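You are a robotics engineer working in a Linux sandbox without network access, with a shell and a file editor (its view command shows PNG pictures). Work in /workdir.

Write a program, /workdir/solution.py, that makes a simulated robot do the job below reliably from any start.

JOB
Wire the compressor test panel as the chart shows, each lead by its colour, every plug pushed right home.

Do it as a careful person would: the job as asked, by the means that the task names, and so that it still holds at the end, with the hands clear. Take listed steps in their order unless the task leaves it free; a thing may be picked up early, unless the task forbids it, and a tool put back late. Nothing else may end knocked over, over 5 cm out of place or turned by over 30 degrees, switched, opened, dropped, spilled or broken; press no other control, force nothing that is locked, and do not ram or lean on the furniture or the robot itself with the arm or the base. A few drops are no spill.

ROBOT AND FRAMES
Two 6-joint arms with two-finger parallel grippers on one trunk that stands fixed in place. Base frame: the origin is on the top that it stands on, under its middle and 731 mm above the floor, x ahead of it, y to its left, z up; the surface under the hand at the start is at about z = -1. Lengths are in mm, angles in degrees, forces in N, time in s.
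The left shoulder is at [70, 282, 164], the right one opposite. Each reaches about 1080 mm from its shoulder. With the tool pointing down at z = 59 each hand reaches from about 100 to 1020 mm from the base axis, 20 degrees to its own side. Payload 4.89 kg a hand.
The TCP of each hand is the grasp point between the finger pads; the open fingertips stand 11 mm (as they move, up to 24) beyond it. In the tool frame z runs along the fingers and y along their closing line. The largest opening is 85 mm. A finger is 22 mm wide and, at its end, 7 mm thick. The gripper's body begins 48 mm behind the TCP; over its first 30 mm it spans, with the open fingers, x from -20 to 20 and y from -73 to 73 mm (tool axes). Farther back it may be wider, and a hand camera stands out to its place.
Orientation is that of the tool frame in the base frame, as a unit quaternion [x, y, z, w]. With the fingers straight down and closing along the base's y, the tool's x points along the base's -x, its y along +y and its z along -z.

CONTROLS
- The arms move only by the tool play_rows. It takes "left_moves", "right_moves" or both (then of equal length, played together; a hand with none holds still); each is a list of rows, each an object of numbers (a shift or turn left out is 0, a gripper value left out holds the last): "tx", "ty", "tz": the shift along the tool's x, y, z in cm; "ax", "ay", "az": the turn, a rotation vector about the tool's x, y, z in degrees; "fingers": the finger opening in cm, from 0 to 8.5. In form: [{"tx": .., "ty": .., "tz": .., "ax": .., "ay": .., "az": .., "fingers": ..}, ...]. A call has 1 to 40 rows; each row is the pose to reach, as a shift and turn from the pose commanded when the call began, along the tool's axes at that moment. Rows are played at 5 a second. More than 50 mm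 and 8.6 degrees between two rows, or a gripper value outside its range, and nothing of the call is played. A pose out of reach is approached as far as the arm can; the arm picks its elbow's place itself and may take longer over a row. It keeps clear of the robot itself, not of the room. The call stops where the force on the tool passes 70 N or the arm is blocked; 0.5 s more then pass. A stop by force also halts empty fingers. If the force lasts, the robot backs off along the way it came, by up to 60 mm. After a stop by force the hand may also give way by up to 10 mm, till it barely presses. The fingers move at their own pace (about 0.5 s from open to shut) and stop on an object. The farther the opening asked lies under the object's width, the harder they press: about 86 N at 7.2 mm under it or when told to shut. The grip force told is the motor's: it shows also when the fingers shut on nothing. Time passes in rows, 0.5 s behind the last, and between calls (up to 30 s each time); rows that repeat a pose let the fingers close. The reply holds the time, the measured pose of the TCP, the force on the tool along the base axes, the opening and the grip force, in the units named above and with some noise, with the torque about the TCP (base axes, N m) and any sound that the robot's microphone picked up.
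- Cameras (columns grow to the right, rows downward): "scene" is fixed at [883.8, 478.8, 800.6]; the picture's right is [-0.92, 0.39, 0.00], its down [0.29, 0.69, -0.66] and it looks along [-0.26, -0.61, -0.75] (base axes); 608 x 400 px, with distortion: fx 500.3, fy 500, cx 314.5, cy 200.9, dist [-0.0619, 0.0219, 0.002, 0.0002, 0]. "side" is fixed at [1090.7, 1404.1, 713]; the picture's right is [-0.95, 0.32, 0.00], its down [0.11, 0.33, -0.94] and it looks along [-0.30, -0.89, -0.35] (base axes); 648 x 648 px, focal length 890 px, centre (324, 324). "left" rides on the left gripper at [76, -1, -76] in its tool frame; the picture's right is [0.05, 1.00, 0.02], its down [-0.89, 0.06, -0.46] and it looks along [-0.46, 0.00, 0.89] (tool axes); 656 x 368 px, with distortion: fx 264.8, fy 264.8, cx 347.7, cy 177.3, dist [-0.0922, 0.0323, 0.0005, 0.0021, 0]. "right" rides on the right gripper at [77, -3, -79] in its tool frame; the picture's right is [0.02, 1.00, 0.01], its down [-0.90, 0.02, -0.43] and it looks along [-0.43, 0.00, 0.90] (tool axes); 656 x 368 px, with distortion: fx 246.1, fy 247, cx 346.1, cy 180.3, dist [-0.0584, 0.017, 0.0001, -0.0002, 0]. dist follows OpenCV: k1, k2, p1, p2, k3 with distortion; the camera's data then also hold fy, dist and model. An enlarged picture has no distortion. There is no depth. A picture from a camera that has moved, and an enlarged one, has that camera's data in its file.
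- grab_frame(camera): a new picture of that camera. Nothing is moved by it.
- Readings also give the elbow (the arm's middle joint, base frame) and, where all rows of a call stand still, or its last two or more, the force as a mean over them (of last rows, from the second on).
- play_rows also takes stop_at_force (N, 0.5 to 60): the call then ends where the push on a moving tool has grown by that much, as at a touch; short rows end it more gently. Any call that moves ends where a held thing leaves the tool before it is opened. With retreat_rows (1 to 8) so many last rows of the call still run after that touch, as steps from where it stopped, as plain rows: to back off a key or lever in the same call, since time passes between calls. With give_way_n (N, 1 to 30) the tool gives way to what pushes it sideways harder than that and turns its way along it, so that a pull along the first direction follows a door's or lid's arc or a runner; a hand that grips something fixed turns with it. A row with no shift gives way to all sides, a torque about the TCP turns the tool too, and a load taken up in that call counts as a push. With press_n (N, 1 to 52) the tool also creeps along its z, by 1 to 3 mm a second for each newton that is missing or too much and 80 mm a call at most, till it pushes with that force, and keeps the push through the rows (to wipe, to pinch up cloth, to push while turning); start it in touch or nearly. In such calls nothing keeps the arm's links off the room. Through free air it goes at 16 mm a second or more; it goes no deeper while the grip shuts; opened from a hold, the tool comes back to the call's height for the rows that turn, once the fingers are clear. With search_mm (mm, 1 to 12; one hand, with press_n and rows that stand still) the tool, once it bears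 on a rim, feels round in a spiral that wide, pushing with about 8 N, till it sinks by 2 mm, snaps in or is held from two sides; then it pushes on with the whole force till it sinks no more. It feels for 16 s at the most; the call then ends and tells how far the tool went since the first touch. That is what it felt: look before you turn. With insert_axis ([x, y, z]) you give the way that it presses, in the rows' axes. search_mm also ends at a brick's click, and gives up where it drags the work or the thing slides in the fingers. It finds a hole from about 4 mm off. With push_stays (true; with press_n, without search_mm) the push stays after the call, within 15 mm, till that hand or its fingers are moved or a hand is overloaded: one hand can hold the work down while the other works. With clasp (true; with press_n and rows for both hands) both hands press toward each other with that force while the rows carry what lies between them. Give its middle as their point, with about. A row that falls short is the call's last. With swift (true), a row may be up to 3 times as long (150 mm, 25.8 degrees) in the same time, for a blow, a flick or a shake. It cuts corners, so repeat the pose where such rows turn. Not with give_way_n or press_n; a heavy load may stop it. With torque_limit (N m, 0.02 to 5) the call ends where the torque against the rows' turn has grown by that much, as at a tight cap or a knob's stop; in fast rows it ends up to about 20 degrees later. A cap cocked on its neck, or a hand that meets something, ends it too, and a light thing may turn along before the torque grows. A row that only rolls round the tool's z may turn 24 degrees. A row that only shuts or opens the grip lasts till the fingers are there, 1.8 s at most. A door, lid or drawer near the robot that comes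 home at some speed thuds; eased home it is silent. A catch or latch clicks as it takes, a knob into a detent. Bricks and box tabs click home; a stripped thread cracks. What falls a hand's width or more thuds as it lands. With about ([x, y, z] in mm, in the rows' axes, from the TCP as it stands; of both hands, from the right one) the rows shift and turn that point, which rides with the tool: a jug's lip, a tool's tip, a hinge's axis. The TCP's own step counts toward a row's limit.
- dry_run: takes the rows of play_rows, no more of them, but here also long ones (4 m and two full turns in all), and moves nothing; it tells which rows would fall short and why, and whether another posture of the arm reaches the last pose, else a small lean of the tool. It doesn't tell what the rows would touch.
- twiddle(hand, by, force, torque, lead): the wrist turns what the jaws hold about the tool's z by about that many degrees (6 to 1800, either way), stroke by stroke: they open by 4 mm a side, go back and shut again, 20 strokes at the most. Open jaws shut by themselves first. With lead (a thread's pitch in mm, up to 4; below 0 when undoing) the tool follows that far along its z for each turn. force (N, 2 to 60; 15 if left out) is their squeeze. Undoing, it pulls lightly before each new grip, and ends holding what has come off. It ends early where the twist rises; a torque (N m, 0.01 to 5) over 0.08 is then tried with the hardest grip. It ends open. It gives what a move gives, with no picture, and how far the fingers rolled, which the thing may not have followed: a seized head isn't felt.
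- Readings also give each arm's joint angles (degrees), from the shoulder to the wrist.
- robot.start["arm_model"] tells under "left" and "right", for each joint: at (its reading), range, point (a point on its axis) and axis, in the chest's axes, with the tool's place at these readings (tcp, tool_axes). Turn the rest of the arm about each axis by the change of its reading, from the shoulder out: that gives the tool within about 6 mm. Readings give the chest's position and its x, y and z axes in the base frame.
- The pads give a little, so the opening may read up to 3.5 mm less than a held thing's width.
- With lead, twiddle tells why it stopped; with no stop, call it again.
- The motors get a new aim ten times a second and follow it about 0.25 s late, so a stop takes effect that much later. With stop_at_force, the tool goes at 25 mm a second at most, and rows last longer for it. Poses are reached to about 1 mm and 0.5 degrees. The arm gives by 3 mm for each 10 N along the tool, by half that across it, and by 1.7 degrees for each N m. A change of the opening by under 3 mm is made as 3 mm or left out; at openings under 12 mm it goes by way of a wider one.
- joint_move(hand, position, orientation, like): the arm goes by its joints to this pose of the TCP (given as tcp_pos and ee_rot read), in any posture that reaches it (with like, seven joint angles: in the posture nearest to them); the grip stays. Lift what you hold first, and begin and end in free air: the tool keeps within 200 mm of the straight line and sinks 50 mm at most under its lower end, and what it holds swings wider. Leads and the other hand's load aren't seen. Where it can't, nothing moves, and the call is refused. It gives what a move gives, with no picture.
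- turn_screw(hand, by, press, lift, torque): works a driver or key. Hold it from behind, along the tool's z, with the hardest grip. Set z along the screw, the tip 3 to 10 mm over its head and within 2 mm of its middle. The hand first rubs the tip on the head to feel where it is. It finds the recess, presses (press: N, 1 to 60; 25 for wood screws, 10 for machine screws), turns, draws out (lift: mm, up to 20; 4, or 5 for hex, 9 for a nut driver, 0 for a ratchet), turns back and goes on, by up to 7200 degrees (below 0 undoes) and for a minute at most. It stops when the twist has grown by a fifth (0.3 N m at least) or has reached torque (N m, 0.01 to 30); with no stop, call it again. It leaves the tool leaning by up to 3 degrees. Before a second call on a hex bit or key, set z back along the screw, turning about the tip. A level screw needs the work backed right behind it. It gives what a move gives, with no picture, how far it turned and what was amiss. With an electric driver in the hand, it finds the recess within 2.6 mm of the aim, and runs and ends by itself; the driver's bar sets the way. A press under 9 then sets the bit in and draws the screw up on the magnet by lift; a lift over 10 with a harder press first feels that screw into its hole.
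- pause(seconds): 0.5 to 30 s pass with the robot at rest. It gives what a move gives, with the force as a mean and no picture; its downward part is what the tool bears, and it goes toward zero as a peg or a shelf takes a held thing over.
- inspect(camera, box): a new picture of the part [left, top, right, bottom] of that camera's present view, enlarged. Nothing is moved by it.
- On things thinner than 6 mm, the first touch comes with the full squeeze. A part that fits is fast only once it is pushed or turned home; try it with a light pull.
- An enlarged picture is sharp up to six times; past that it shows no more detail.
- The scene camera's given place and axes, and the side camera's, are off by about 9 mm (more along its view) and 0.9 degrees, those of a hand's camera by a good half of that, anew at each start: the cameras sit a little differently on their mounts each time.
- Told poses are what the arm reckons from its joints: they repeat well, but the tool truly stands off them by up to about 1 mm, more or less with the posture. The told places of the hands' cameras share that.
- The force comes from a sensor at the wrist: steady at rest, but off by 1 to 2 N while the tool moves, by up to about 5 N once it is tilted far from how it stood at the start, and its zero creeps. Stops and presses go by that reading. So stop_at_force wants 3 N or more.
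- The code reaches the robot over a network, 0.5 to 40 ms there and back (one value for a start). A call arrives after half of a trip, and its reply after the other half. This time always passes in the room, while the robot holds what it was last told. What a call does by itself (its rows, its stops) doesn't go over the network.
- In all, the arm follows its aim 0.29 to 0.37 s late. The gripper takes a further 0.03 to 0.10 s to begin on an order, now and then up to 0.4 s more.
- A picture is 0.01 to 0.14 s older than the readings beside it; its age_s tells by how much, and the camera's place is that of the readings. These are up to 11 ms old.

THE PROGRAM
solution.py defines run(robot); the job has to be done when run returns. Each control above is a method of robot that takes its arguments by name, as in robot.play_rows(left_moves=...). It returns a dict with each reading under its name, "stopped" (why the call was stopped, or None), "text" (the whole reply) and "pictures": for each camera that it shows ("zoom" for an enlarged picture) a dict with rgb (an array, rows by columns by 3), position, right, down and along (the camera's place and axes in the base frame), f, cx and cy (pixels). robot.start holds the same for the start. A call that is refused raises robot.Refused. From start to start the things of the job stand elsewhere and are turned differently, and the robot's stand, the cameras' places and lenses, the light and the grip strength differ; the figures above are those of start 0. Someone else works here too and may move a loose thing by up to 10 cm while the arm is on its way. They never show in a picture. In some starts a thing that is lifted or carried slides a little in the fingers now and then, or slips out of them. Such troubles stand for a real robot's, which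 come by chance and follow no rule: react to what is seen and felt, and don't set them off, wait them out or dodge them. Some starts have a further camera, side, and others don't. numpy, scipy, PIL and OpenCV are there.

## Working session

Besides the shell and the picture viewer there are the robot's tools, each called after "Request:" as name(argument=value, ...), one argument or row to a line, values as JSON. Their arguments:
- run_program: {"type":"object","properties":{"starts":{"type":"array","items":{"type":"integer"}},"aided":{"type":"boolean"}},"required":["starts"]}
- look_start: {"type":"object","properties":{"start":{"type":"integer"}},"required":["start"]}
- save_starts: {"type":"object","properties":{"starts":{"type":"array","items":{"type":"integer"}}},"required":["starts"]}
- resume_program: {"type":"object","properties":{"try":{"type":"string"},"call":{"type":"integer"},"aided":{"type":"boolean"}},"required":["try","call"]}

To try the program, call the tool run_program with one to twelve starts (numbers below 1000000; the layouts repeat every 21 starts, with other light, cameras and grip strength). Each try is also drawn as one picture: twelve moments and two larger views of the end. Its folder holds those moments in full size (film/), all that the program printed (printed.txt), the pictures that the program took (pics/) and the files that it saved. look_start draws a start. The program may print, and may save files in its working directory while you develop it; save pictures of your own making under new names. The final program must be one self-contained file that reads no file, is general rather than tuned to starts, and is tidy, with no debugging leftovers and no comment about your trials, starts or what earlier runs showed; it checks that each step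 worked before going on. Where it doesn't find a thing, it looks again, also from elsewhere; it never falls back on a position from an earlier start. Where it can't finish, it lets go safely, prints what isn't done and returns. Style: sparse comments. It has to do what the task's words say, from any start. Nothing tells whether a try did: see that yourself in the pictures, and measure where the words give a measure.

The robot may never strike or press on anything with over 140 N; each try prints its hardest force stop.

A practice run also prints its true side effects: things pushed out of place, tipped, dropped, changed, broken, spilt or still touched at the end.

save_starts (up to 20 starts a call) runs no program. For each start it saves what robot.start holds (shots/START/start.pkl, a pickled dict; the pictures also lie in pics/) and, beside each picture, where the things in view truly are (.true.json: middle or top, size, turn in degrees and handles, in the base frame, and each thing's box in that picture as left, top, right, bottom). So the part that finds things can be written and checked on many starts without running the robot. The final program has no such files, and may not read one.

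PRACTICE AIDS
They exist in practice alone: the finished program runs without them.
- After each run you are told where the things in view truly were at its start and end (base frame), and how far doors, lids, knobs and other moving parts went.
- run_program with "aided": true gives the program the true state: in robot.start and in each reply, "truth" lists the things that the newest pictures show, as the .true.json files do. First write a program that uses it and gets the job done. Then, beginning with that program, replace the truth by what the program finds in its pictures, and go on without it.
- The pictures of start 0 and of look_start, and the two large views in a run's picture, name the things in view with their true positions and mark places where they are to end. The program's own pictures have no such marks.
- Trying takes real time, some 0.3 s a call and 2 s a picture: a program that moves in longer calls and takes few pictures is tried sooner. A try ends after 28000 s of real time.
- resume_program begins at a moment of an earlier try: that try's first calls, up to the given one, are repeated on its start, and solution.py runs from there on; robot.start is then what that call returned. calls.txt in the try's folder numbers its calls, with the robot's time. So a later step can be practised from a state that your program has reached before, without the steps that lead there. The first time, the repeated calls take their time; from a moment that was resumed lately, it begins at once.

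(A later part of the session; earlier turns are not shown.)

```bash
cd /workdir && cat src/20_marks.py src/60_setup.py
```

```text
# ------------------------------------------------- the panel and the chart
# Panel frame: origin amid the sockets, x out of their face, y along the row.
# Chart frame: origin amid its top edge, x toward the reader.

TERMINALS = ("C", "R", "S", "T1", "T2A", "T2B", "HERM", "COM", "FAN", "M")
BLOCKS = ("COMPRESSOR", "CONTACTOR", "CAPACITOR", "FAN")
SOCKET_Y = np.array([-150, -122, -94, -50, -22, 6, 50, 78, 106, 150.0])
BLOCK_Y = np.array([-122, -22, 78, 150.0])
PANEL_TOP, PANEL_FOOT = 25.8, -34.0
BOARD_HALF, BOARD_THICKNESS = 203.0, 11.0
CHART_DOWN = rot("y", -30) @ -UP
CHART_HALF, CHART_LENGTH, CHART_PITCH = 210.0, 306.0, 1.182
ACROSS, OUT = np.array([0.0, 1.0, 0.0]), np.array([1.0, 0.0, 0.0])
LETTER_WIDTHS = {"I": 28, "F": 61, "L": 61, "T": 61, "E": 67, "P": 67, "S": 67,
                 "G": 78, "O": 78, "M": 83, "W": 94, "1": 56, "2": 56}


def lettering(text):
    cells = []
    for letter in text:
        sheet = np.zeros((160, 160), np.uint8)
        cv2.putText(sheet, letter, (20, 120), cv2.FONT_HERSHEY_SIMPLEX, 2.7, 255, 12,
                    cv2.LINE_AA)
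        x, y, w, h = cv2.boundingRect(sheet)
        gap = 1 if letter in "ATW" else 5
        size = (LETTER_WIDTHS.get(letter, 72) - 2 * gap, 70)
        glyph = cv2.resize(sheet[y:y + h, x:x + w], size, interpolation=cv2.INTER_AREA)
        cells.append(np.pad(glyph, ((0, 0), (gap, gap))))
    return np.hstack(cells).astype(np.float32) / 255


def socket_ring():
    r = np.hypot(*np.mgrid[-45:46, -45:46]) / 10
    return np.exp(-((r - 3.1) / 0.3) ** 2).astype(np.float32)


def detail(image, sigma):
    """Fine structure of a grey image, with its contrast evened out."""
    image = blur(image, sigma)
    band = image - blur(image, 2.5 * sigma)
    return band / np.sqrt(blur(band * band, 5 * sigma) + 4.0)


class Mark:
    """Something printed on a flat face."""

    def __init__(self, ink, centre, down, width, height, step=None):
        self.ink, self.centre, self.down = ink, np.array(centre, float), down
        self.size = np.array([width, height])
        self.step = step or height / 24
        self.shape = np.ceil(self.size / self.step).astype(int) + 6
        self.template = detail(self.paint(self.centre, self.step, self.shape), 1.2)

    def paint(self, centre, step, shape):
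        zoom = self.size / step / self.ink.shape[::-1]
        offset = np.array([ACROSS, self.down]) @ (self.centre - centre) / step
        shift = offset + (np.array(shape) - 1) / 2 - zoom * (np.array(self.ink.shape[::-1]) - 1) / 2
        return 150 * cv2.warpAffine(blur(self.ink, 0.4 / zoom[1]),
                                    np.c_[np.diag(zoom), shift], tuple(shape))

    def find(self, picture, frame, reach):
        """Pixel of the mark within reach of where the frame puts it, or None."""
        centre, step = frame.drawn(self.centre), self.step * frame.scale
        across, down = frame.axes @ ACROSS, frame.axes @ self.down
        sight = picture.pose()[0] - centre
        facing = unit(sight) @ np.cross(down, across)
        pixel = picture.project(centre)
        if (facing < 0.35 or norm(sight) / picture.focal[0] > 3.5 * step
                or np.any(np.abs(pixel - picture.size / 2) > picture.size * 0.6)):
            return None
        slack = int(reach / step) + 2
        patch, seen = picture.sample(
            grid(centre, across * step, down * step, *(self.shape + 2 * slack)))
        match = cv2.matchTemplate(detail(patch.min(2), 1.2) * seen, self.template,
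                                  cv2.TM_CCOEFF_NORMED)
        _, best, _, (u, v) = cv2.minMaxLoc(match)
        if (best < 0.55 or min(u, v) == 0 or max(u, v) == 2 * slack
                or not seen[v:v + self.shape[1], u:u + self.shape[0]].all()):
            return None
        du, dv = ((a - c) / (2 * (a + c - 2 * b) - 1e-9)
                  for a, b, c in (match[v, u - 1:u + 2], match[v - 1:v + 2, u]))
        return picture.project(centre + step * (across * (u + du - slack) + down * (v + dv - slack)))


def panel_labels():
    names = zip(BLOCKS, BLOCK_Y - 0.2, itertools.repeat(-24.1),
                (69, 69, 69.3, 20.8), (7.8, 9.1, 9.7, 10.1))
    terminals = zip(TERMINALS, (-147.9, -121.9, -96.2, -48.5, -22.1, 3.8, 52, 77.8, 103.7, 149.8),
                    itertools.repeat(-11.1),
                    (10.4, 10.2, 9.3, 13.7, 21.7, 21.6, 20.7, 21.6, 21.4, 9.5),
                    (10.6, 10.8, 10.4, 10.8, 9.2, 9.1, 5.8, 7.6, 8.7, 10.9))
    return [Mark(lettering(text) * (1 if y < -80 else -1), (x, y, PANEL_TOP), OUT, w, h)
            for text, y, x, w, h in (*names, *terminals)]


def chart_labels():
    title = zip(("TEST", "PANEL", "WIRING"), (-150.6, -45.5, 80.1), itertools.repeat(21.1),
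                (84.6, 108.4, 121.8), itertools.repeat(23.3))
    names = zip(BLOCKS, BLOCK_Y * CHART_PITCH, itertools.repeat(62.2),
                (93.5, 93, 92.5, 28.5), (9.5, 10.9, 11.8, 9.9))
    terminals = zip(TERMINALS, SOCKET_Y * CHART_PITCH, itertools.repeat(91.7),
                    (19.9, 19.5, 17.4, 25.6, 30, 28.9, 29, 29.3, 28.7, 21.4),
                    (18.2, 18.5, 18, 18.3, 11.3, 11, 7.2, 9.3, 10.2, 18.4))
    return [Mark(-lettering(text), ACROSS * y + CHART_DOWN * v, CHART_DOWN, w, h, 0.8)
            for text, y, v, w, h in (*title, *names, *terminals)]


PANEL_LABELS, CHART_LABELS = panel_labels(), chart_labels()
SOCKETS = [Mark(socket_ring(), (0, y, 0), -UP, 9.1, 9.1, 0.16) for y in SOCKET_Y]


def find_board(pictures):
    """Rough frame of the panel, from the green board in front of it."""
    step, cells = 6.0, 200
    total, weight = np.zeros((2, cells, cells), np.float32)
    middle = np.array([500.0, 0.0, 8.0])
    for picture in pictures:
        rgb, seen = picture.sample(grid(middle, ACROSS * step, OUT * step, cells, cells))
        log = np.log(rgb + 12)
        green = log[..., 1] - 0.65 * log[..., 0] - 0.35 * log[..., 2]
        if seen.any():
            total += np.clip(green - np.median(green[seen]), 0, 0.2) * seen * 5
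            weight += seen
    green = total / np.maximum(weight, 1)
    best = (0.0, None)
    for yaw in range(-60, 76, 3):
        spin = cv2.getRotationMatrix2D(((cells - 1) / 2,) * 2, -yaw, 1)
        level = cv2.warpAffine(green, spin, (cells, cells))
        inner, outer = (cv2.boxFilter(level, -1, size, normalize=False) for size in ((77, 39), (93, 55)))
        _, score, _, (u, v) = cv2.minMaxLoc((2 * inner - outer) / (77 * 39))
        if score > best[0]:
            offset = (np.array([v, u]) - (cells - 1) / 2) * step
            best = (score, Frame(Frame(middle, yaw).at([offset[0] - 125, offset[1], 40]), yaw, 1.17))
    return best[1] if best[0] > 0.2 else None


def sweep(picture, marks, guesses, step, reach):
    """The guess under which the marks match best, shifted to that match."""
    down = marks[0].down
    flat = np.array([[ACROSS @ m.centre, down @ m.centre] for m in marks])
    half = np.array([m.size / 2 for m in marks])
    low, high = (flat - half).min(0), (flat + half).max(0)
    centre = marks[0].centre + ((low + high) / 2 - flat[0]) @ np.array([ACROSS, down])
    shape = ((high - low) / step).astype(int) + 4
    template = detail(sum(m.paint(centre, step, shape) for m in marks), 1.0)
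    slack = (np.array(reach) / step).astype(int)
    grey = picture.rgb.mean(2)
    best = (-1.0, None)
    for frame in guesses:
        axes = np.array([ACROSS, down]) @ frame.axes.T * step * frame.scale
        patch, seen = picture.sample(grid(frame.drawn(centre), *axes, *(shape + 2 * slack)), grey)
        match = cv2.matchTemplate(detail(patch, 1.0) * seen, template, cv2.TM_CCORR)
        _, score, _, where = cv2.minMaxLoc(match / np.sum(template ** 2))
        if score > best[0]:
            best = (score, Frame(frame.origin + (where - slack) @ axes, frame.yaw, frame.scale))
    return best


def sightings(picture, marks, frame, reach):
    found = [(m.centre, m.find(picture, frame, reach)) for m in marks]
    found = [pair for pair in found if pair[1] is not None]
    return (picture, np.reshape([p for p, _ in found], (-1, 3)),
            np.reshape([q for _, q in found], (-1, 2)))


def misses(sighting, frame, fix=None):
    """How far, in mm, the marks were seen from where the frame puts them."""
    picture, marks, pixels = sighting
    points = frame.drawn(marks)
    size = norm(points - picture.told_eye)[:, None] / picture.focal[0]
    return ((picture.project(points, fix) - pixels) * size).ravel()


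def fit_frame(pictures, marks, frame, doubt, reaches):
    """Frame refined from the marks, and the number of them that agree with it."""
    prior, agreeing = frame.vector(), 0
    for reach in reaches:
        seen = [sightings(picture, marks, frame, reach) for picture in pictures]

        def residuals(v):
            return np.concatenate([misses(s, Frame.of(v)) / 0.4 for s in seen] + [(v - prior) / doubt])

        fit = least_squares(residuals, frame.vector(), loss="soft_l1", x_scale=[1, 1, 1, 0.5, 0.01])
        frame = Frame.of(fit.x)
        agreeing = int(np.sum(norm(fit.fun[:-5].reshape(-1, 2)) < 4))
    return frame, agreeing


# ------------------------------------------------------- getting bearings

PANEL_DOUBT = np.array([30, 30, 15, 10, 0.1])
CHART_DOUBT = np.array([40, 40, 15, 10, 0.008])
MOUNT_DOUBT = np.array([4, 4, 4, 0.5, 0.5, 0.5])
OVERHEAD = ((70, 110, 290), (75, 60, -35), 0)
ASIDE = ((70, 260, 190), (-10, 90, 20), -65)
FACING = ((170, 170, 170), (-20, 80, 20), -155)
READING = ((110, 150, 250), (-240, 40, 130), -160)
INKS = np.array([(0.35, 0.35, 0.37), (1.07, 0.44, 0.49), (1.15, 1.14, 0.56),
                 (0.39, 0.68, 1.2), (1.22, 1.3, 1.42)])


def chart_corners(chart):
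    return chart.drawn([ACROSS * y + CHART_DOWN * v for y in (-220, 220) for v in (-5, 150)])


def panel_corners(panel, low, high):
    return panel.drawn([(x, y, z) for x, z in ((-40, PANEL_TOP), (5, -12)) for y in (low, high)])


def locate_chart(pictures, panel):
    guesses = [Frame(panel.at([x, 0, 215]), panel.yaw + yaw)
               for x in range(-420, -140, 25) for yaw in range(-24, 25, 6)]
    _, chart = max((sweep(p, CHART_LABELS, guesses, 2.5, (220, 35)) for p in pictures),
                   key=lambda match: match[0])
    fits = [fit_frame([p], CHART_LABELS, chart, CHART_DOUBT, (22, 8)) for p in pictures]
    chart, agreeing = max(fits, key=lambda fit: fit[1])
    return chart if agreeing >= 6 else None


def locate_panel(pictures, guess, scales):
    guesses = [Frame(guess.origin, guess.yaw + yaw, scale)
               for yaw in np.arange(-15, 15.1, 1.5) for scale in scales]
    score, panel = max((sweep(p, PANEL_LABELS, guesses, 1.3, (110, 100)) for p in pictures),
                       key=lambda match: match[0])
    return panel if score > 0.25 else None


def wire_ink(picture, frame, terminal):
    """Colour of the wire under a terminal's dot against the paper; None if it is hidden."""
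    middle = frame.drawn(ACROSS * SOCKET_Y[terminal] * CHART_PITCH + CHART_DOWN * 127)
    patch, seen = picture.sample(grid(middle, frame.axes @ ACROSS, frame.axes @ CHART_DOWN, 25, 45))
    profile = np.median(patch[-18:-4], 0)
    paper = np.linspace(profile[:4].mean(0), profile[-4:].mean(0), 25) + 1
    inks = profile / paper
    column = 8 + int(np.argmax(np.convolve(norm(inks - 1), np.ones(5), "same")[8:17]))
    dot = patch[3:11, column - 2:column + 3].mean((1, 2)).min() / paper.mean()
    even = norm(inks[np.abs(np.arange(25) - column) > 5] - 1).max() < 0.25
    return inks[column - 1:column + 2].mean(0) if seen.all() and even and dot < 0.8 else None


def read_chart(pictures, chart):
    """The colour of the wire that leaves each terminal, or None if unsure."""
    fits = [fit_frame([picture], CHART_LABELS, chart, CHART_DOUBT, (22, 6)) for picture in pictures]
    wiring = []
    for terminal in range(len(TERMINALS)):
        inks = [wire_ink(picture, frame, terminal)
                for picture, (frame, agreeing) in zip(pictures, fits) if agreeing >= 6]
        votes = sum(np.exp(-(norm(ink - INKS) / 0.3) ** 2) for ink in inks if ink is not None)
        if np.max(votes) < 0.1:
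            return None
        wiring.append(COLOURS[np.argmax(votes)])
    return wiring if all(wiring.count(colour) in (0, 2) for colour in COLOURS) else None


def calibrate(rig, panel_views, chart_views):
    """Fit the panel, the chart and the cameras' mounts to pictures from several sides."""
    cameras = list(rig.fix)
    prior = np.r_[rig.panel.vector(), rig.chart.vector(), np.zeros(6 * len(cameras))]
    doubt = np.concatenate([PANEL_DOUBT, CHART_DOUBT]
                           + [MOUNT_DOUBT * (1 if camera in HANDS else 2) for camera in cameras])
    for marks, reach in ((PANEL_LABELS, 14), (PANEL_LABELS + SOCKETS, 5)):
        seen = [(0, sightings(p, marks, rig.panel, reach * (1 if p.camera in HANDS else 2)))
                for p in panel_views]
        seen += [(1, sightings(p, CHART_LABELS, rig.chart, 2.5 * reach)) for p in chart_views]

        def residuals(v):
            frames, fix = (Frame.of(v[:5]), Frame.of(v[5:10])), dict(zip(cameras, v[10:].reshape(-1, 6)))
            return np.concatenate([misses(s, frames[k], fix[s[0].camera]) / (0.4, 1.2)[k] for k, s in seen]
                                  + [(v - prior) / doubt])

        start = np.concatenate([rig.panel.vector(), rig.chart.vector(), *rig.fix.values()])
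        fit = least_squares(residuals, start, loss="soft_l1", x_scale=doubt, max_nfev=40)
        rig.panel, rig.chart = Frame.of(fit.x[:5]), Frame.of(fit.x[5:10])
        for camera, fix in zip(cameras, fit.x[10:].reshape(-1, 6)):
            rig.fix[camera][:] = fix
    errors = {hand: np.concatenate([misses(s, rig.panel) for k, s in seen if not k and s[0].camera == hand])
              for hand in HANDS}
    return all(np.sum(norm(e.reshape(-1, 2)) < 1.5) >= max(12, 0.35 * len(e)) for e in errors.values())


def take_posts(rig, post, leftward=0):
    """Bring both cameras near (eye, target, yaw), given in the panel's frame for the left one."""
    chosen = {}
    shifts = np.array(list(itertools.product((0, -40, -80, -130, -180, 50), (0, -40, 40, 90, -90),
                                             (0, 50, 100), (0, 25, -25))))
    for hand in ("right", "left"):
        mirror = np.array([1, SIDE[hand], 1])
        (eye, target), yaw = post[:2] + ACROSS * leftward * (hand == "left"), post[2]
        poses = rig.camera_poses(hand, rig.panel.at((eye + shifts[:, :3]) * mirror),
                                 rig.panel.at((target + shifts[:, :3] * ACROSS / 2) * mirror),
                                 rig.panel.yaw + SIDE[hand] * (yaw + shifts[:, 3]))
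        best, _ = rig.choose(hand, poses, norm(shifts * [0.2, 0.2, 0.2, 1.5]), chosen.values(), -10, 30)
        if best is None:
            raise Failed(f"no place to look from for the {hand} hand")
        chosen[hand] = poses[best]
    rig.travel({hand: [pose] for hand, pose in chosen.items()}, dict.fromkeys(HANDS, 0), rest=2)


def draw_back(rig):
    """Lift both hands toward their shoulders, which tips the arms away from the work."""
    rows = {}
    for hand in HANDS:
        pose = rig.aim[hand]
        out = pose[:2] - rig.arms[hand].base[:2]
        rise = max(380 - pose[2], 50)
        back = unit(out) * np.clip(norm(out) - 420, 0, 150)
        rows[hand] = stepped(pose, [pose + np.r_[-back * 0.4, rise * 0.8, 0, 0, 0],
                                    pose + np.r_[-back, rise, 0, 0, 0]])
    rig.play(rows)


def first_bearings(rig):
    """Rough places of the panel and the chart, from the fixed cameras; returns the chart's pictures."""
    pictures = [rig.first["scene"]]
    for last_try in (False, True):
        rig.panel = find_board(pictures)
        if rig.panel:
            guess = Frame(rig.panel.at([-270, 0, 215]), rig.panel.yaw, 1.5)
            views = [rig.shoot(camera, chart_corners(guess)) for camera in rig.fixed_cameras]
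            rig.chart = locate_chart(views, rig.panel)
            if rig.chart:
                return views
        if last_try:
            raise Failed("the panel and its chart were not found")
        draw_back(rig)
        pictures = [rig.shoot(camera) for camera in rig.first]


def get_bearings(rig):
    """Find the panel and the chart exactly, calibrate the cameras and read the chart."""
    chart_views = first_bearings(rig)
    log('rough', rig.panel.vector(), rig.chart.vector())  #D
    for _ in range(2):
        panel_views = []
        for post in (OVERHEAD, ASIDE, FACING):
            take_posts(rig, post)
            if post is OVERHEAD:
                rig.panel = locate_panel([rig.shoot(hand) for hand in HANDS], rig.panel,
                                         np.arange(1.0, 1.36, 0.025)) or rig.panel
            panel_views += [rig.shoot(hand, panel_corners(rig.panel, *SIDE[hand] * np.array(span)))
                            for hand in HANDS for span in ((15, 175), (-100, 40))]
        take_posts(rig, READING)
        panel_views.append(rig.shoot("scene", panel_corners(rig.panel, -200, 200)))
        fresh = [rig.shoot(camera, chart_corners(rig.chart)) for camera in ("scene", *HANDS)]
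        rig.chart = locate_chart(fresh, rig.panel) or rig.chart
        dump('setup', cal=panel_views, cp=chart_views + fresh, panel=rig.panel.vector(), chart=rig.chart.vector())  #D
        calibrated = calibrate(rig, panel_views, fresh)
        wiring = read_chart(chart_views + fresh, rig.chart)
        log('cal', calibrated, rig.panel.vector(), rig.chart.vector(), wiring)  #D
        if calibrated and wiring:
            return wiring
    raise Failed("the chart could not be read" if calibrated else "the panel could not be measured")
```

```bash
cd /workdir && cat src/50_plugs.py src/70_work.py
```

```text
# ---------------------------------------------------------------- the plugs

BODY, PIN, GIRTH, CORD = 22.5, 7.8, 10.0, 2.9
OPPONENT = np.array([[0.33, 0.34, 0.33], [1.1, -1.1, 0], [0.35, 0.35, -0.7]], np.float32)
HUES = {"red": (0.93, 0.37, 0.3), "yellow": (0.0, 1.0, 0.17), "blue": (-0.45, -0.9, 0.22)}


class Outline:
    """Mirrored strokes, as points along the plug's axis, across it and away from the eye."""

    def __init__(self, *strokes):
        strokes = [np.multiply(stroke, (1, side, 1)) for stroke in strokes for side in (-1, 1)]
        self.ends = np.concatenate([np.repeat(stroke, 2, 0)[1:-1] for stroke in strokes])
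        self.parts = np.repeat(range(len(strokes)), [len(stroke) - 1 for stroke in strokes])

    def seen(self, project, eye, centres, ways, scale):
        """Middles and doubled directions of the pieces in a picture, for each plug."""
        sight = eye - centres
        across = unit(np.cross(ways, sight))
        behind = np.cross(ways, across) * np.sign(np.sum(ways * sight, -1, keepdims=True))
        ends = project(centres[:, None] + self.ends * scale @ np.stack([ways, across, behind], 1))
        x, y = unit(ends[:, 1::2] - ends[:, ::2]).transpose(2, 0, 1)
        return (ends[:, 1::2] + ends[:, ::2]) / 2, np.stack([x * x - y * y, 2 * x * y], -1)


def arc(along, radius, angles):
    return [(along, radius * np.cos(a), radius * np.sin(a)) for a in np.radians(angles)]


def flank(start, end, pieces):
    return np.linspace((*start, 0), (*end, 0), pieces + 1)


PLUG_ENDS = (arc(18.95, 1.25, (90, 35)) + [(17.1, 2.1, 0)], flank((17.1, 2.1), (12.5, 2.1), 2),
             arc(11.25, 5.1, (62, 45, 22)), arc(-10.9, 4.8, (-20, -36, -48)), flank((-12, 3.2), (-17.8, 2.25), 3))
LYING = Outline(*PLUG_ENDS, flank((10.8, 5.1), (-10.4, 5.1), 8), flank((-18.5, CORD / 2), (-26, CORD / 2), 3))
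HELD = Outline(*PLUG_ENDS, flank((11.25, 5.1), (7.5, 5.1), 2), arc(11.25, 5.1, (-20, -40, -58, -75, -90)),
               arc(11.25, 2.1, (-30, -90)))
CABLE = Outline(flank((4, CORD / 2), (-4, CORD / 2), 4))


class Plug:
    """Middle of the plug's body, the way its pin points and how well it was seen."""

    def __init__(self, colour, centre, way, score=0.0):
        self.colour, self.centre, self.way, self.score = colour, centre, way, score

    def at(self, along):
        return self.centre + np.multiply.outer(along, self.way)


def sharp_edges(rgb, sigma):
    """Direction of sharp edges as a doubled angle, about 1 long; soft shadows count for little."""
    fine = blur(cv2.transform(np.log(rgb + 30), OPPONENT), sigma)
    band = fine - 0.9 * blur(fine, 2.5 * sigma)
    gx, gy = (cv2.Sobel(band, -1, dx, 1 - dx, scale=sigma / 8) for dx in (1, 0))
    xx, yy, xy = (cv2.transform(a * b, np.ones((1, 3))) for a, b in ((gx, gx), (gy, gy), (gx, gy)))
    energy = xx + yy
    level = 0.6 * energy + 0.8 * blur(energy, 2.2 * sigma) + 5 * np.median(energy[::4, ::4]) + 2e-5
    return np.dstack([(yy - xx) / level, -2 * xy / level])


class View:
    """A picture made ready for matching plugs near a point."""

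    def __init__(self, picture, point, scale):
        self.picture, self.scale, self.eye = picture, scale, picture.pose()[0]
        self.density = picture.focal[0] / norm(self.eye - point)
        self.sharp = sharp_edges(picture.rgb, max(0.8, 0.25 * self.density))
        self.soft = 1.5 * blur(self.sharp, 0.8 * self.density)
        self.busy = np.clip(4 * norm(self.soft) - 0.8, 0, 1)

    def pieces(self, centres, ways, soft=False, outline=LYING):
        pixels, directions = outline.seen(self.picture.project, self.eye, centres, ways, self.scale)
        found = cv2.remap(self.soft if soft else self.sharp, pixels.astype(np.float32), None, cv2.INTER_LINEAR)
        return np.einsum("nki,nki->nk", found, directions)

    def likeness(self, plug, outline=LYING):
        """High only where all parts of the outline show."""
        pieces = self.pieces(plug.centre[None], plug.way[None], False, outline)[0]
        found = np.bincount(outline.parts, pieces) / np.bincount(outline.parts)
        return np.sqrt(np.clip(found, 0, 0.8))[outline.parts].mean() ** 2 / 0.8

    def shows(self, point):
        return self.picture.sample(point[None, None])[1].all()

    def search(self, middle, half, step=1.2, least=0.25):
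        """Likely plugs that lie level within half of the middle."""
        size, rim = 2 * int((half + 36) / step) + 1, int(36 / step)
        rgb, seen = self.picture.sample(grid(middle, OUT * step / 2, ACROSS * step / 2, 2 * size, 2 * size),
                                        blur(self.picture.rgb, 0.2 * step * self.density))
        if seen.mean() < 0.1:
            return []
        edges = cv2.resize(blur(sharp_edges(rgb, 0.8) * seen[..., None], 0.8), (size, size),
                           interpolation=cv2.INTER_AREA)

        def flatten(points):
            rays = points - self.eye
            return ((self.eye - middle) + rays * (middle[2] - self.eye[2]) / rays[..., 2:])[..., :2] / step + rim

        ways = turn(np.outer(np.arange(0, 360, 7.5), UP)) @ OUT
        scores = []
        for pixels, directions in zip(*LYING.seen(flatten, self.eye, middle + 0 * ways, ways, self.scale)):
            template = np.zeros((2 * rim + 1, 2 * rim + 1, 2), np.float32)
            np.add.at(template, tuple(np.clip(np.rint(pixels), 0, 2 * rim).astype(int).T[::-1]), directions)
            scores.append(cv2.matchTemplate(edges, template, cv2.TM_CCORR) / len(pixels))
        best = np.max(scores, 0)
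        peaks = np.argwhere((best > least) & (best == cv2.dilate(best, np.ones((9, 9)))))
        return [Plug(None, middle + (np.array([u, v, 0]) - (size // 2 - rim) * (1 - UP)) * step,
                     ways[np.argmax([s[v, u] for s in scores])], best[v, u]) for v, u in peaks]

    def tint(self, plug):
        """Strip by strip across the body: its hues, its brightness, and how it differs from the ground."""
        across = unit(np.cross(plug.way, self.eye - plug.centre)) * self.scale
        body, ground = (np.log(self.picture.sample(points)[0] + 30) @ OPPONENT.T for points in
                        (grid(plug.centre, across, plug.way * self.scale, 9, 19),
                         grid(plug.centre, 3 * across, 3 * plug.way, 17, 21)))
        body, ground = np.median(body, 0), np.median(ground, (0, 1))
        return np.c_[body[:, 1:] @ np.array(list(HUES.values())).T[:2], body[:, 0] - 0.5 * ground[0] - 2.8,
                     norm((body - ground) * [0.12, 1, 1])]


def name_colour(tint):
    """The colour of a plug with this tint, and the share of its width that has it."""
    hues, brightness, contrast = tint[:, :3], tint[:, 3], tint[:, 4]
    strength = np.sort(hues, 0)[-2]
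    colour = list(HUES)[strength.argmax()]
    bright = np.clip(0.5 + 6 * brightness, 0, 1)
    if strength.max() > HUES[colour][2]:
        return colour, np.clip(hues[:, strength.argmax()] / HUES[colour][2] * 2 - 1, bright, 1).mean()
    if np.median(brightness) > 0:
        return "white", bright.mean()
    return "black", np.clip(contrast / 0.07 - 0.3, 0, 1).mean()


def judge(plug, views):
    """The plug with its colour and score, from the views that show it."""
    likeness = np.array([view.likeness(plug) for view in views])
    colour, filled = name_colour(np.average([view.tint(plug) for view in views], 0, likeness ** 4 + 1e-9))
    score = (0.75 * likeness.max() + 0.25 * likeness.mean()) * min(0.3 + 0.8 * filled, 1)
    return Plug(colour, plug.centre, plug.way, score)


def agreement(views, centres, ways, soft=False, outline=LYING):
    return sum(np.maximum(view.pieces(centres, ways, soft, outline).mean(1), 0) ** 2 for view in views)


def climb(score, start, spread, rounds, count=160):
    """The values near start with the highest score, by sampling ever closer to the best."""
    random, best = np.random.default_rng(0), np.array(start, float)
    shape = np.diag(spread)
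    for _ in range(rounds):
        trials = np.r_[[best], best + random.normal(size=(count, len(shape))) @ shape]
        scores = score(trials)
        order = np.argsort(-scores)
        shape = np.r_[0.35 * shape[-24:], (trials[order[:12]] - trials[order[:4]].mean(0)) / 3.5]
        best = trials[order[0]]
    return best, scores.max()


def lying_at(panel, x, y):
    """Middle of a plug that lies on the board, or on the table beside it."""
    drop = BOARD_THICKNESS if abs(y) > BOARD_HALF * panel.scale else 0
    return panel.at([x, y, (PANEL_FOOT + GIRTH / 2) * panel.scale - drop])


def fit_plug(guess, source, views, panel):
    """The plug that source shows at guess, placed by all views; it most likely lies flat."""
    views = [view for view in views if view is source or view.shows(guess.centre)]
    ray = (source.eye - guess.centre) / (source.eye - guess.centre)[2]
    across = np.cross(UP, guess.way)
    rest = (lying_at(panel, *panel.local(guess.centre)[:2]) - guess.centre)[2]

    def plugs(v, facing):
        return (guess.centre + v[:, :3] @ [guess.way, across, ray],
                facing * unit(guess.way + v[:, 3:] @ [across, ray]))

    def score(v, soft=False, facing=1):
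        doubt = ((v[:, 2] - rest) / 5) ** 2 + (v[:, 4] / 0.2) ** 2
        return agreement(views, *plugs(v, facing), soft) - 0.1 * doubt / (1 + doubt) - 0.0005 * doubt

    trials = np.array([(0, 0, rest + rise, 0, tilt) for rise in np.arange(-12, 44, 1.5)
                       for tilt in np.arange(-0.6, 0.61, 0.15)])
    rough, _ = climb(lambda v: score(v, True), trials[score(trials, True).argmax()], (1.2, 0.8, 1.5, 0.06, 0.1), 3)
    fits = [(*climb(lambda v: score(v, False, facing), rough, (0.6, 0.3, 0.7, 0.025, 0.06), 4), facing)
            for facing in (1, -1)]
    values, _, facing = max(fits, key=lambda fit: fit[1])
    centres, ways = plugs(values[None], facing)
    return judge(Plug(None, centres[0], ways[0]), views)


def overlap(a, b):
    along = np.linspace(-13, 13, 7)
    return norm(a.at(along)[:, None] - b.at(1.5 * along)).min() < 8


def find_plugs(views, panel, known):
    """Loose plugs in front of the panel, best seen first, leaving out the known ones."""
    guesses = [(guess, view) for view in views for x in (50, 190) for y in range(-280, 421, 140)
               for guess in view.search(lying_at(panel, x, y), 80)]
    for guess, view in guesses:
        guess.score *= 0.6 + name_colour(view.tint(guess))[1]
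    plugs = []
    for guess, view in sorted(guesses, key=lambda pair: -pair[0].score):
        ray = unit(guess.centre - view.eye)
        hidden = panel_distance(guess.centre - np.outer(np.arange(0, 150, 8), ray), panel).min() == 0
        if not hidden and len(plugs) < 30 and all(norm(np.cross(plug.centre - view.eye, ray)) > 4 + 14 * plug.score
                                                  for plug in plugs + known):
            plugs.append(fit_plug(guess, view, views, panel))
    kept = []
    for plug in sorted(plugs, key=lambda plug: -plug.score):
        if plug.score > 0.36 and not any(overlap(plug, other) for other in kept + known):
            kept.append(plug)
    return kept


def close_plug(views, panel, plug):
    """The plug as close views show it, or None."""
    found = []
    for view, middle in zip(views, (lying_at(panel, *panel.local(plug.centre)[:2]), plug.centre)):
        guesses = sorted(view.search(middle, 25, 1.0), key=lambda guess: -guess.score)
        found += [fit_plug(guess, view, views, panel) for guess in [plug] + guesses[:3]]
    log('  close', [(p.colour, round(float(p.score), 2), int(norm(p.centre - plug.centre))) for p in found if p.score > 0.4])  #D
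    return max((p for p in found if p.colour == plug.colour and p.score > 0.45), default=None,
               key=lambda p: p.score - norm((p.centre - plug.centre)[:2]) / 50)


def trace_cable(views, plug, scale):
    """Short pieces of the cable behind a plug, each described like a plug."""
    pieces, end, way = [], plug.at(-18 * scale), plug.way
    bends = np.array(list(itertools.product(np.arange(-0.6, 0.61, 0.05), np.arange(-0.3, 0.31, 0.1))))
    for _ in range(6):
        ways = unit(way + bends @ [np.cross(UP, way), UP])
        way = ways[np.argmax(agreement(views, end - 4.5 * ways, ways, False, CABLE) - bends ** 2 @ [0.6, 2])]
        pieces.append(Plug(plug.colour, end - 4.5 * way, unit(way * [1, 1, 0])))
        end = end - 9 * way
    return pieces


def occupied(views, points):
    """Near 1 where every view that shows a point has an edge there."""
    samples = [view.picture.sample(points, view.busy) for view in views]
    least = np.min([np.where(seen, busy, np.inf) for busy, seen in samples], 0)
    return np.where(np.isfinite(least), least, 0)


def seated_plug(views, panel, socket):
    """What the views show of a plug in this socket, and the gap between its body and the face."""
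    def plugs(v):
        ways = unit(np.c_[-np.ones(len(v)), v[:, 3:]])
        noses = v[:, :3] + ACROSS * SOCKET_Y[socket] * panel.scale
        return panel.at(noses - ways * BODY * panel.scale / 2), ways @ panel.axes.T

    def score(v):
        return agreement(views, *plugs(v)) - 0.01 * np.sum((v / (6, 0.7, 0.4, 0.06, 0.06)) ** 2, 1)

    trials = np.array([(gap, y, 0, 0, 0) for gap in np.arange(-1, 10, 0.4) for y in (-0.7, 0, 0.7)])
    views = [view for view in views if view.shows(plugs(trials)[0][0])] or views
    values, _ = climb(score, trials[score(trials).argmax()], (0.7, 0.4, 0.3, 0.03, 0.03), 4)
    centres, ways = plugs(values[None])
    return judge(Plug(None, centres[0], ways[0]), views), values[0]


def held_plug(view, pose, held):
    """The plug between the fingers, in the tool's frame, as the hand's own camera sees it."""
    axes = tool_axes(pose)
    sight = unit((view.eye - pose[:3]) @ axes - held.centre)
    normal = np.cross(held.way, ACROSS)

    def plugs(v):
        return (held.centre + v[:, :3] @ [np.cross(ACROSS, sight), ACROSS, sight],
                unit(held.way + v[:, 3:] @ [ACROSS, normal]))

    def score(v, soft=False):
        centres, ways = plugs(v)
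        doubt = np.sum((v / (8, 1.5, 4, 0.06, 0.5)) ** 2, 1)
        return agreement([view], pose[:3] + centres @ axes.T, ways @ axes.T, soft, HELD) - 0.02 * doubt

    trials = np.array([(x, y, 0, 0, tilt) for x in np.arange(-12, 12.1, 0.75) for y in (-0.7, 0, 0.7)
                       for tilt in np.arange(-0.6, 0.61, 0.1)])
    values, _ = climb(score, trials[score(trials, True).argmax()], (0.6, 0.4, 1.5, 0.02, 0.06), 7)
    centres, ways = plugs(values[None])
    likeness = view.likeness(Plug(None, pose[:3] + axes @ centres[0], axes @ ways[0]), HELD)
    unsure_depth = values[2] * 9 / (9 + values[2] ** 2 + values[0] ** 2)
    centre = centres[0] - unsure_depth * sight
    return Plug(held.colour, centre * [1, 0, 1], unit(ways[0] * [1, 0, 1]), likeness)


# ------------------------------------------------------ poses for the work

SPOTS = (-150, -122, -94, -50, -22, 6, 50, 78, 106, 150)
PITCHES = (0, 8, -6, 16, -12, 24, 32)
DEPTH = 5.0


def in_hand(scale, pitch):
    """Where a plug sits in the tool's frame when the hand is pitched toward its cable."""
    sin, cos = np.sin(np.radians(pitch)), np.cos(np.radians(pitch))
    way = np.array([cos, 0, sin])
    tip = (DEPTH - 11 * abs(sin)) / cos
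    nose = 11 * cos + tip * sin + 4.5 if pitch >= 0 else (11 - PANEL_TOP * scale * sin) / cos + 3.5
    return Plug(None, UP * (FINGERTIP - tip) + way * (nose - BODY * scale / 2), way)


def raised(pose, height):
    return pose + [0, 0, height, 0, 0, 0]


def shifted(pose, along_tool):
    return pose + np.r_[tool_axes(pose) @ along_tool, 0, 0, 0]


def slope(way):
    return np.degrees(np.arcsin(way[2]))


def grasp_pose(plug, held, twist=0.0, aside=0.0):
    """Tool pose that has the plug where held says, but for a twist and a shift aside."""
    heading = np.degrees(np.arctan2(-plug.way[1], -plug.way[0]))
    axes = rot("z", heading + twist) @ DOWN @ rot("y", slope(plug.way) + slope(held.way))
    return pose_of(plug.centre - axes @ (held.centre - ACROSS * aside), axes)


def socket_pose(panel, socket, held, gap, roll):
    """Tool pose with the held plug in line with the socket, its body gap short of the face."""
    axes = panel.axes @ rot("x", roll) @ DOWN @ rot("y", slope(held.way))
    centre = panel.at([gap + BODY * panel.scale / 2, SOCKET_Y[socket] * panel.scale, 0])
    return pose_of(centre - axes @ held.centre, axes)


def holding_poses(panel, holds):
    """Shut fingers on top of the panel; a hold is (y, roll, pitch, yaw)."""
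    y, roll, pitch, yaw = np.array(holds, float).T
    axes = panel.axes @ turn(np.c_[roll, pitch, 0 * y]) @ turn(np.outer(yaw, UP)) @ DOWN
    corner = np.abs(axes[:, 2]) @ [11, 7, 0]
    spots = panel.drawn(np.outer(y, ACROSS) + [-20, 0, PANEL_TOP])
    return pose_of(spots + np.outer(corner, UP) - FINGERTIP * axes[:, :, 2], axes)


def ready_pose(panel, socket, held, roll):
    return shifted(socket_pose(panel, socket, held, 20, roll), -34 * UP)


def seat(panel, socket):
    return Plug(None, panel.drawn([BODY / 2, SOCKET_Y[socket], 0]), -panel.axes @ OUT, 0.6)


def plan_push(rig, hand, socket, pitch, neighbours):
    """Cost, the pushing hand's roll and the other hand's hold for a socket."""
    holds = np.array([hold for hold in itertools.product(SPOTS, range(-30, 31, 10), range(-40, 21, 10),
                                                         range(-120, 121, 30))
                      if abs(hold[0] - SOCKET_Y[socket]) < 180 and np.hypot(*hold[1:3]) < 43])
    poses = holding_poses(rig.panel, holds)
    costs = (0.8 * np.abs(holds[:, 0] - SOCKET_Y[socket]) + 0.04 * norm(holds[:, 1:3]) ** 2
             + np.abs(holds[:, 3]) / 9)
    held, best = in_hand(rig.panel.scale, pitch), (np.inf, None, None)
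    for roll in -SIDE[hand] * np.array([0, 10, 20, 30, 40, 5, -10]):
        push = [socket_pose(rig.panel, socket, held, gap, roll) for gap in (-2, 18)]
        push.append(ready_pose(rig.panel, socket, held, roll))
        fingers = push[0][:3] + finger_outline(GIRTH * rig.panel.scale + 4) @ tool_axes(push[0]).T
        squeeze = sum(max(7 - norm(rig.panel.local(fingers)[:, 1:] / rig.panel.scale - [SOCKET_Y[k], 0]).min(), 0)
                      for k in neighbours)
        own = 0.06 * roll ** 2 + 12 * squeeze ** 2 + crowding(rig.room(hand, push).min(), 4)
        if own < best[0]:
            index, cost = rig.choose(OTHER[hand], poses, costs, push, 4, 4)
            if own + cost < best[0]:
                best = (own + cost, roll, holds[index])
    return best


class Clutter:
    """What lies in the way of fingers that come down: known plugs, and edges in the views."""

    def __init__(self, views, heights, plugs, scale):
        self.views, self.heights = views, np.array(heights)
        along, radii = np.array([(17, 2), (14, 2), (8, 5.3), (4, 5), (0, 5), (-4, 5), (-8, 5.3),
                                 (-14, 3), (-18, 2), (-22, 1.5), (-26, 1.5)]).T * scale
        self.balls = np.reshape([plug.at(along) for plug in plugs], (-1, 3))
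        self.radii = np.tile(radii, len(plugs))

    def cost(self, pose, opening):
        soles = finger_soles(opening)
        points = pose[:3] + soles @ tool_axes(pose).T
        offsets = points[:, None] - self.balls
        offsets[..., 2] = np.maximum(offsets[..., 2], 0)
        sunk = np.max(self.radii + 2 - norm(offsets), initial=0)
        columns = points[soles[:, 2] > 10, None] + self.heights[:, None] * UP
        return 14 * sunk ** 2 + 3 * occupied(self.views, columns).max(1).sum()


def plan_grasp(panel, plug, pitch, clutter, girth):
    """Cost, pose and opening of the freest grasp with this pitch."""
    best = (np.inf, None, None)
    for back, twist, *gaps in itertools.product((0, 6), (0, -10, 10, -20, 20), *[(4, 2.6, 1.5)] * 2):
        cost = (0.06 * pitch ** 2 - 3 * min(pitch, 0) + 5 * back + 1.5 * abs(twist)
                + sum(40 / gap ** 2 for gap in gaps))
        if cost < best[0]:
            held = in_hand(panel.scale, pitch)
            held.centre = held.at(back)
            opening = girth * panel.scale + 22 * np.tan(np.radians(abs(twist))) + sum(gaps)
            pose = grasp_pose(plug, held, twist, (gaps[1] - gaps[0]) / 2)
            outline = pose[:3] + finger_outline(opening) @ tool_axes(pose).T
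            cost += 2 * crowding(8 * panel_distance(outline, panel).min(), 8)
            if cost < best[0]:
                best = min(best, (cost + clutter.cost(pose, opening), pose, opening), key=lambda option: option[0])
    return best


def hover_poses(rig, hand, plug, grasp):
    """Two poses to look at the plug from: a little aside, and nearly straight above it."""
    back = -unit(plug.way * [1, 1, 0])
    options = np.array(list(itertools.product((55, 25, 0), (95, 120, 150), (0.0, 0.5, 1.0))))
    poses = [np.r_[plug.centre + back * a + UP * (b + 10), grasp[3], grasp[4:] * c] for a, b, c in options]
    index, _ = rig.choose(hand, poses, options @ [-1, 1, 30], least=2)
    above = raised(grasp, 85) if index is None else poses[index]
    options = np.array(list(itertools.product((55, -55, 35, -35), (0, -25, 25), (0, 30))))
    poses = [above + np.r_[np.cross(UP, back) * a + back * b + UP * c, 0, 0, 0] for a, b, c in options]
    outward = rig.panel.local(np.array(poses)[:, :3])[:, 0]
    index, _ = rig.choose(hand, poses, np.abs(options) @ [-2, 1, 1] - 0.3 * outward, least=2)
    return raised(above, 50) if index is None else poses[index], above


def waiting_pose(rig, hand, goal, others):
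    """A pose near goal that is clear of all the other hand's poses."""
    side, level = SIDE[hand], rig.panel.origin[2]
    poses = np.array([(x, side * y, level + z, *goal[3:] * [1, share, share]) for x, y, z, share in
                      itertools.product(range(200, 561, 60), range(-120, 421, 45), (145, 225, 325), (0, 1))])
    poses = np.r_[[goal], poses[np.abs(rig.panel.local(poses[:, :3])[:, 1]) < 400]]
    index, _ = rig.choose(hand, poses, 0.3 * norm(poses - goal), others, 4, 15)
    if index is None:
        raise Failed(f"no place to wait for the {hand} hand")
    return poses[index]
```

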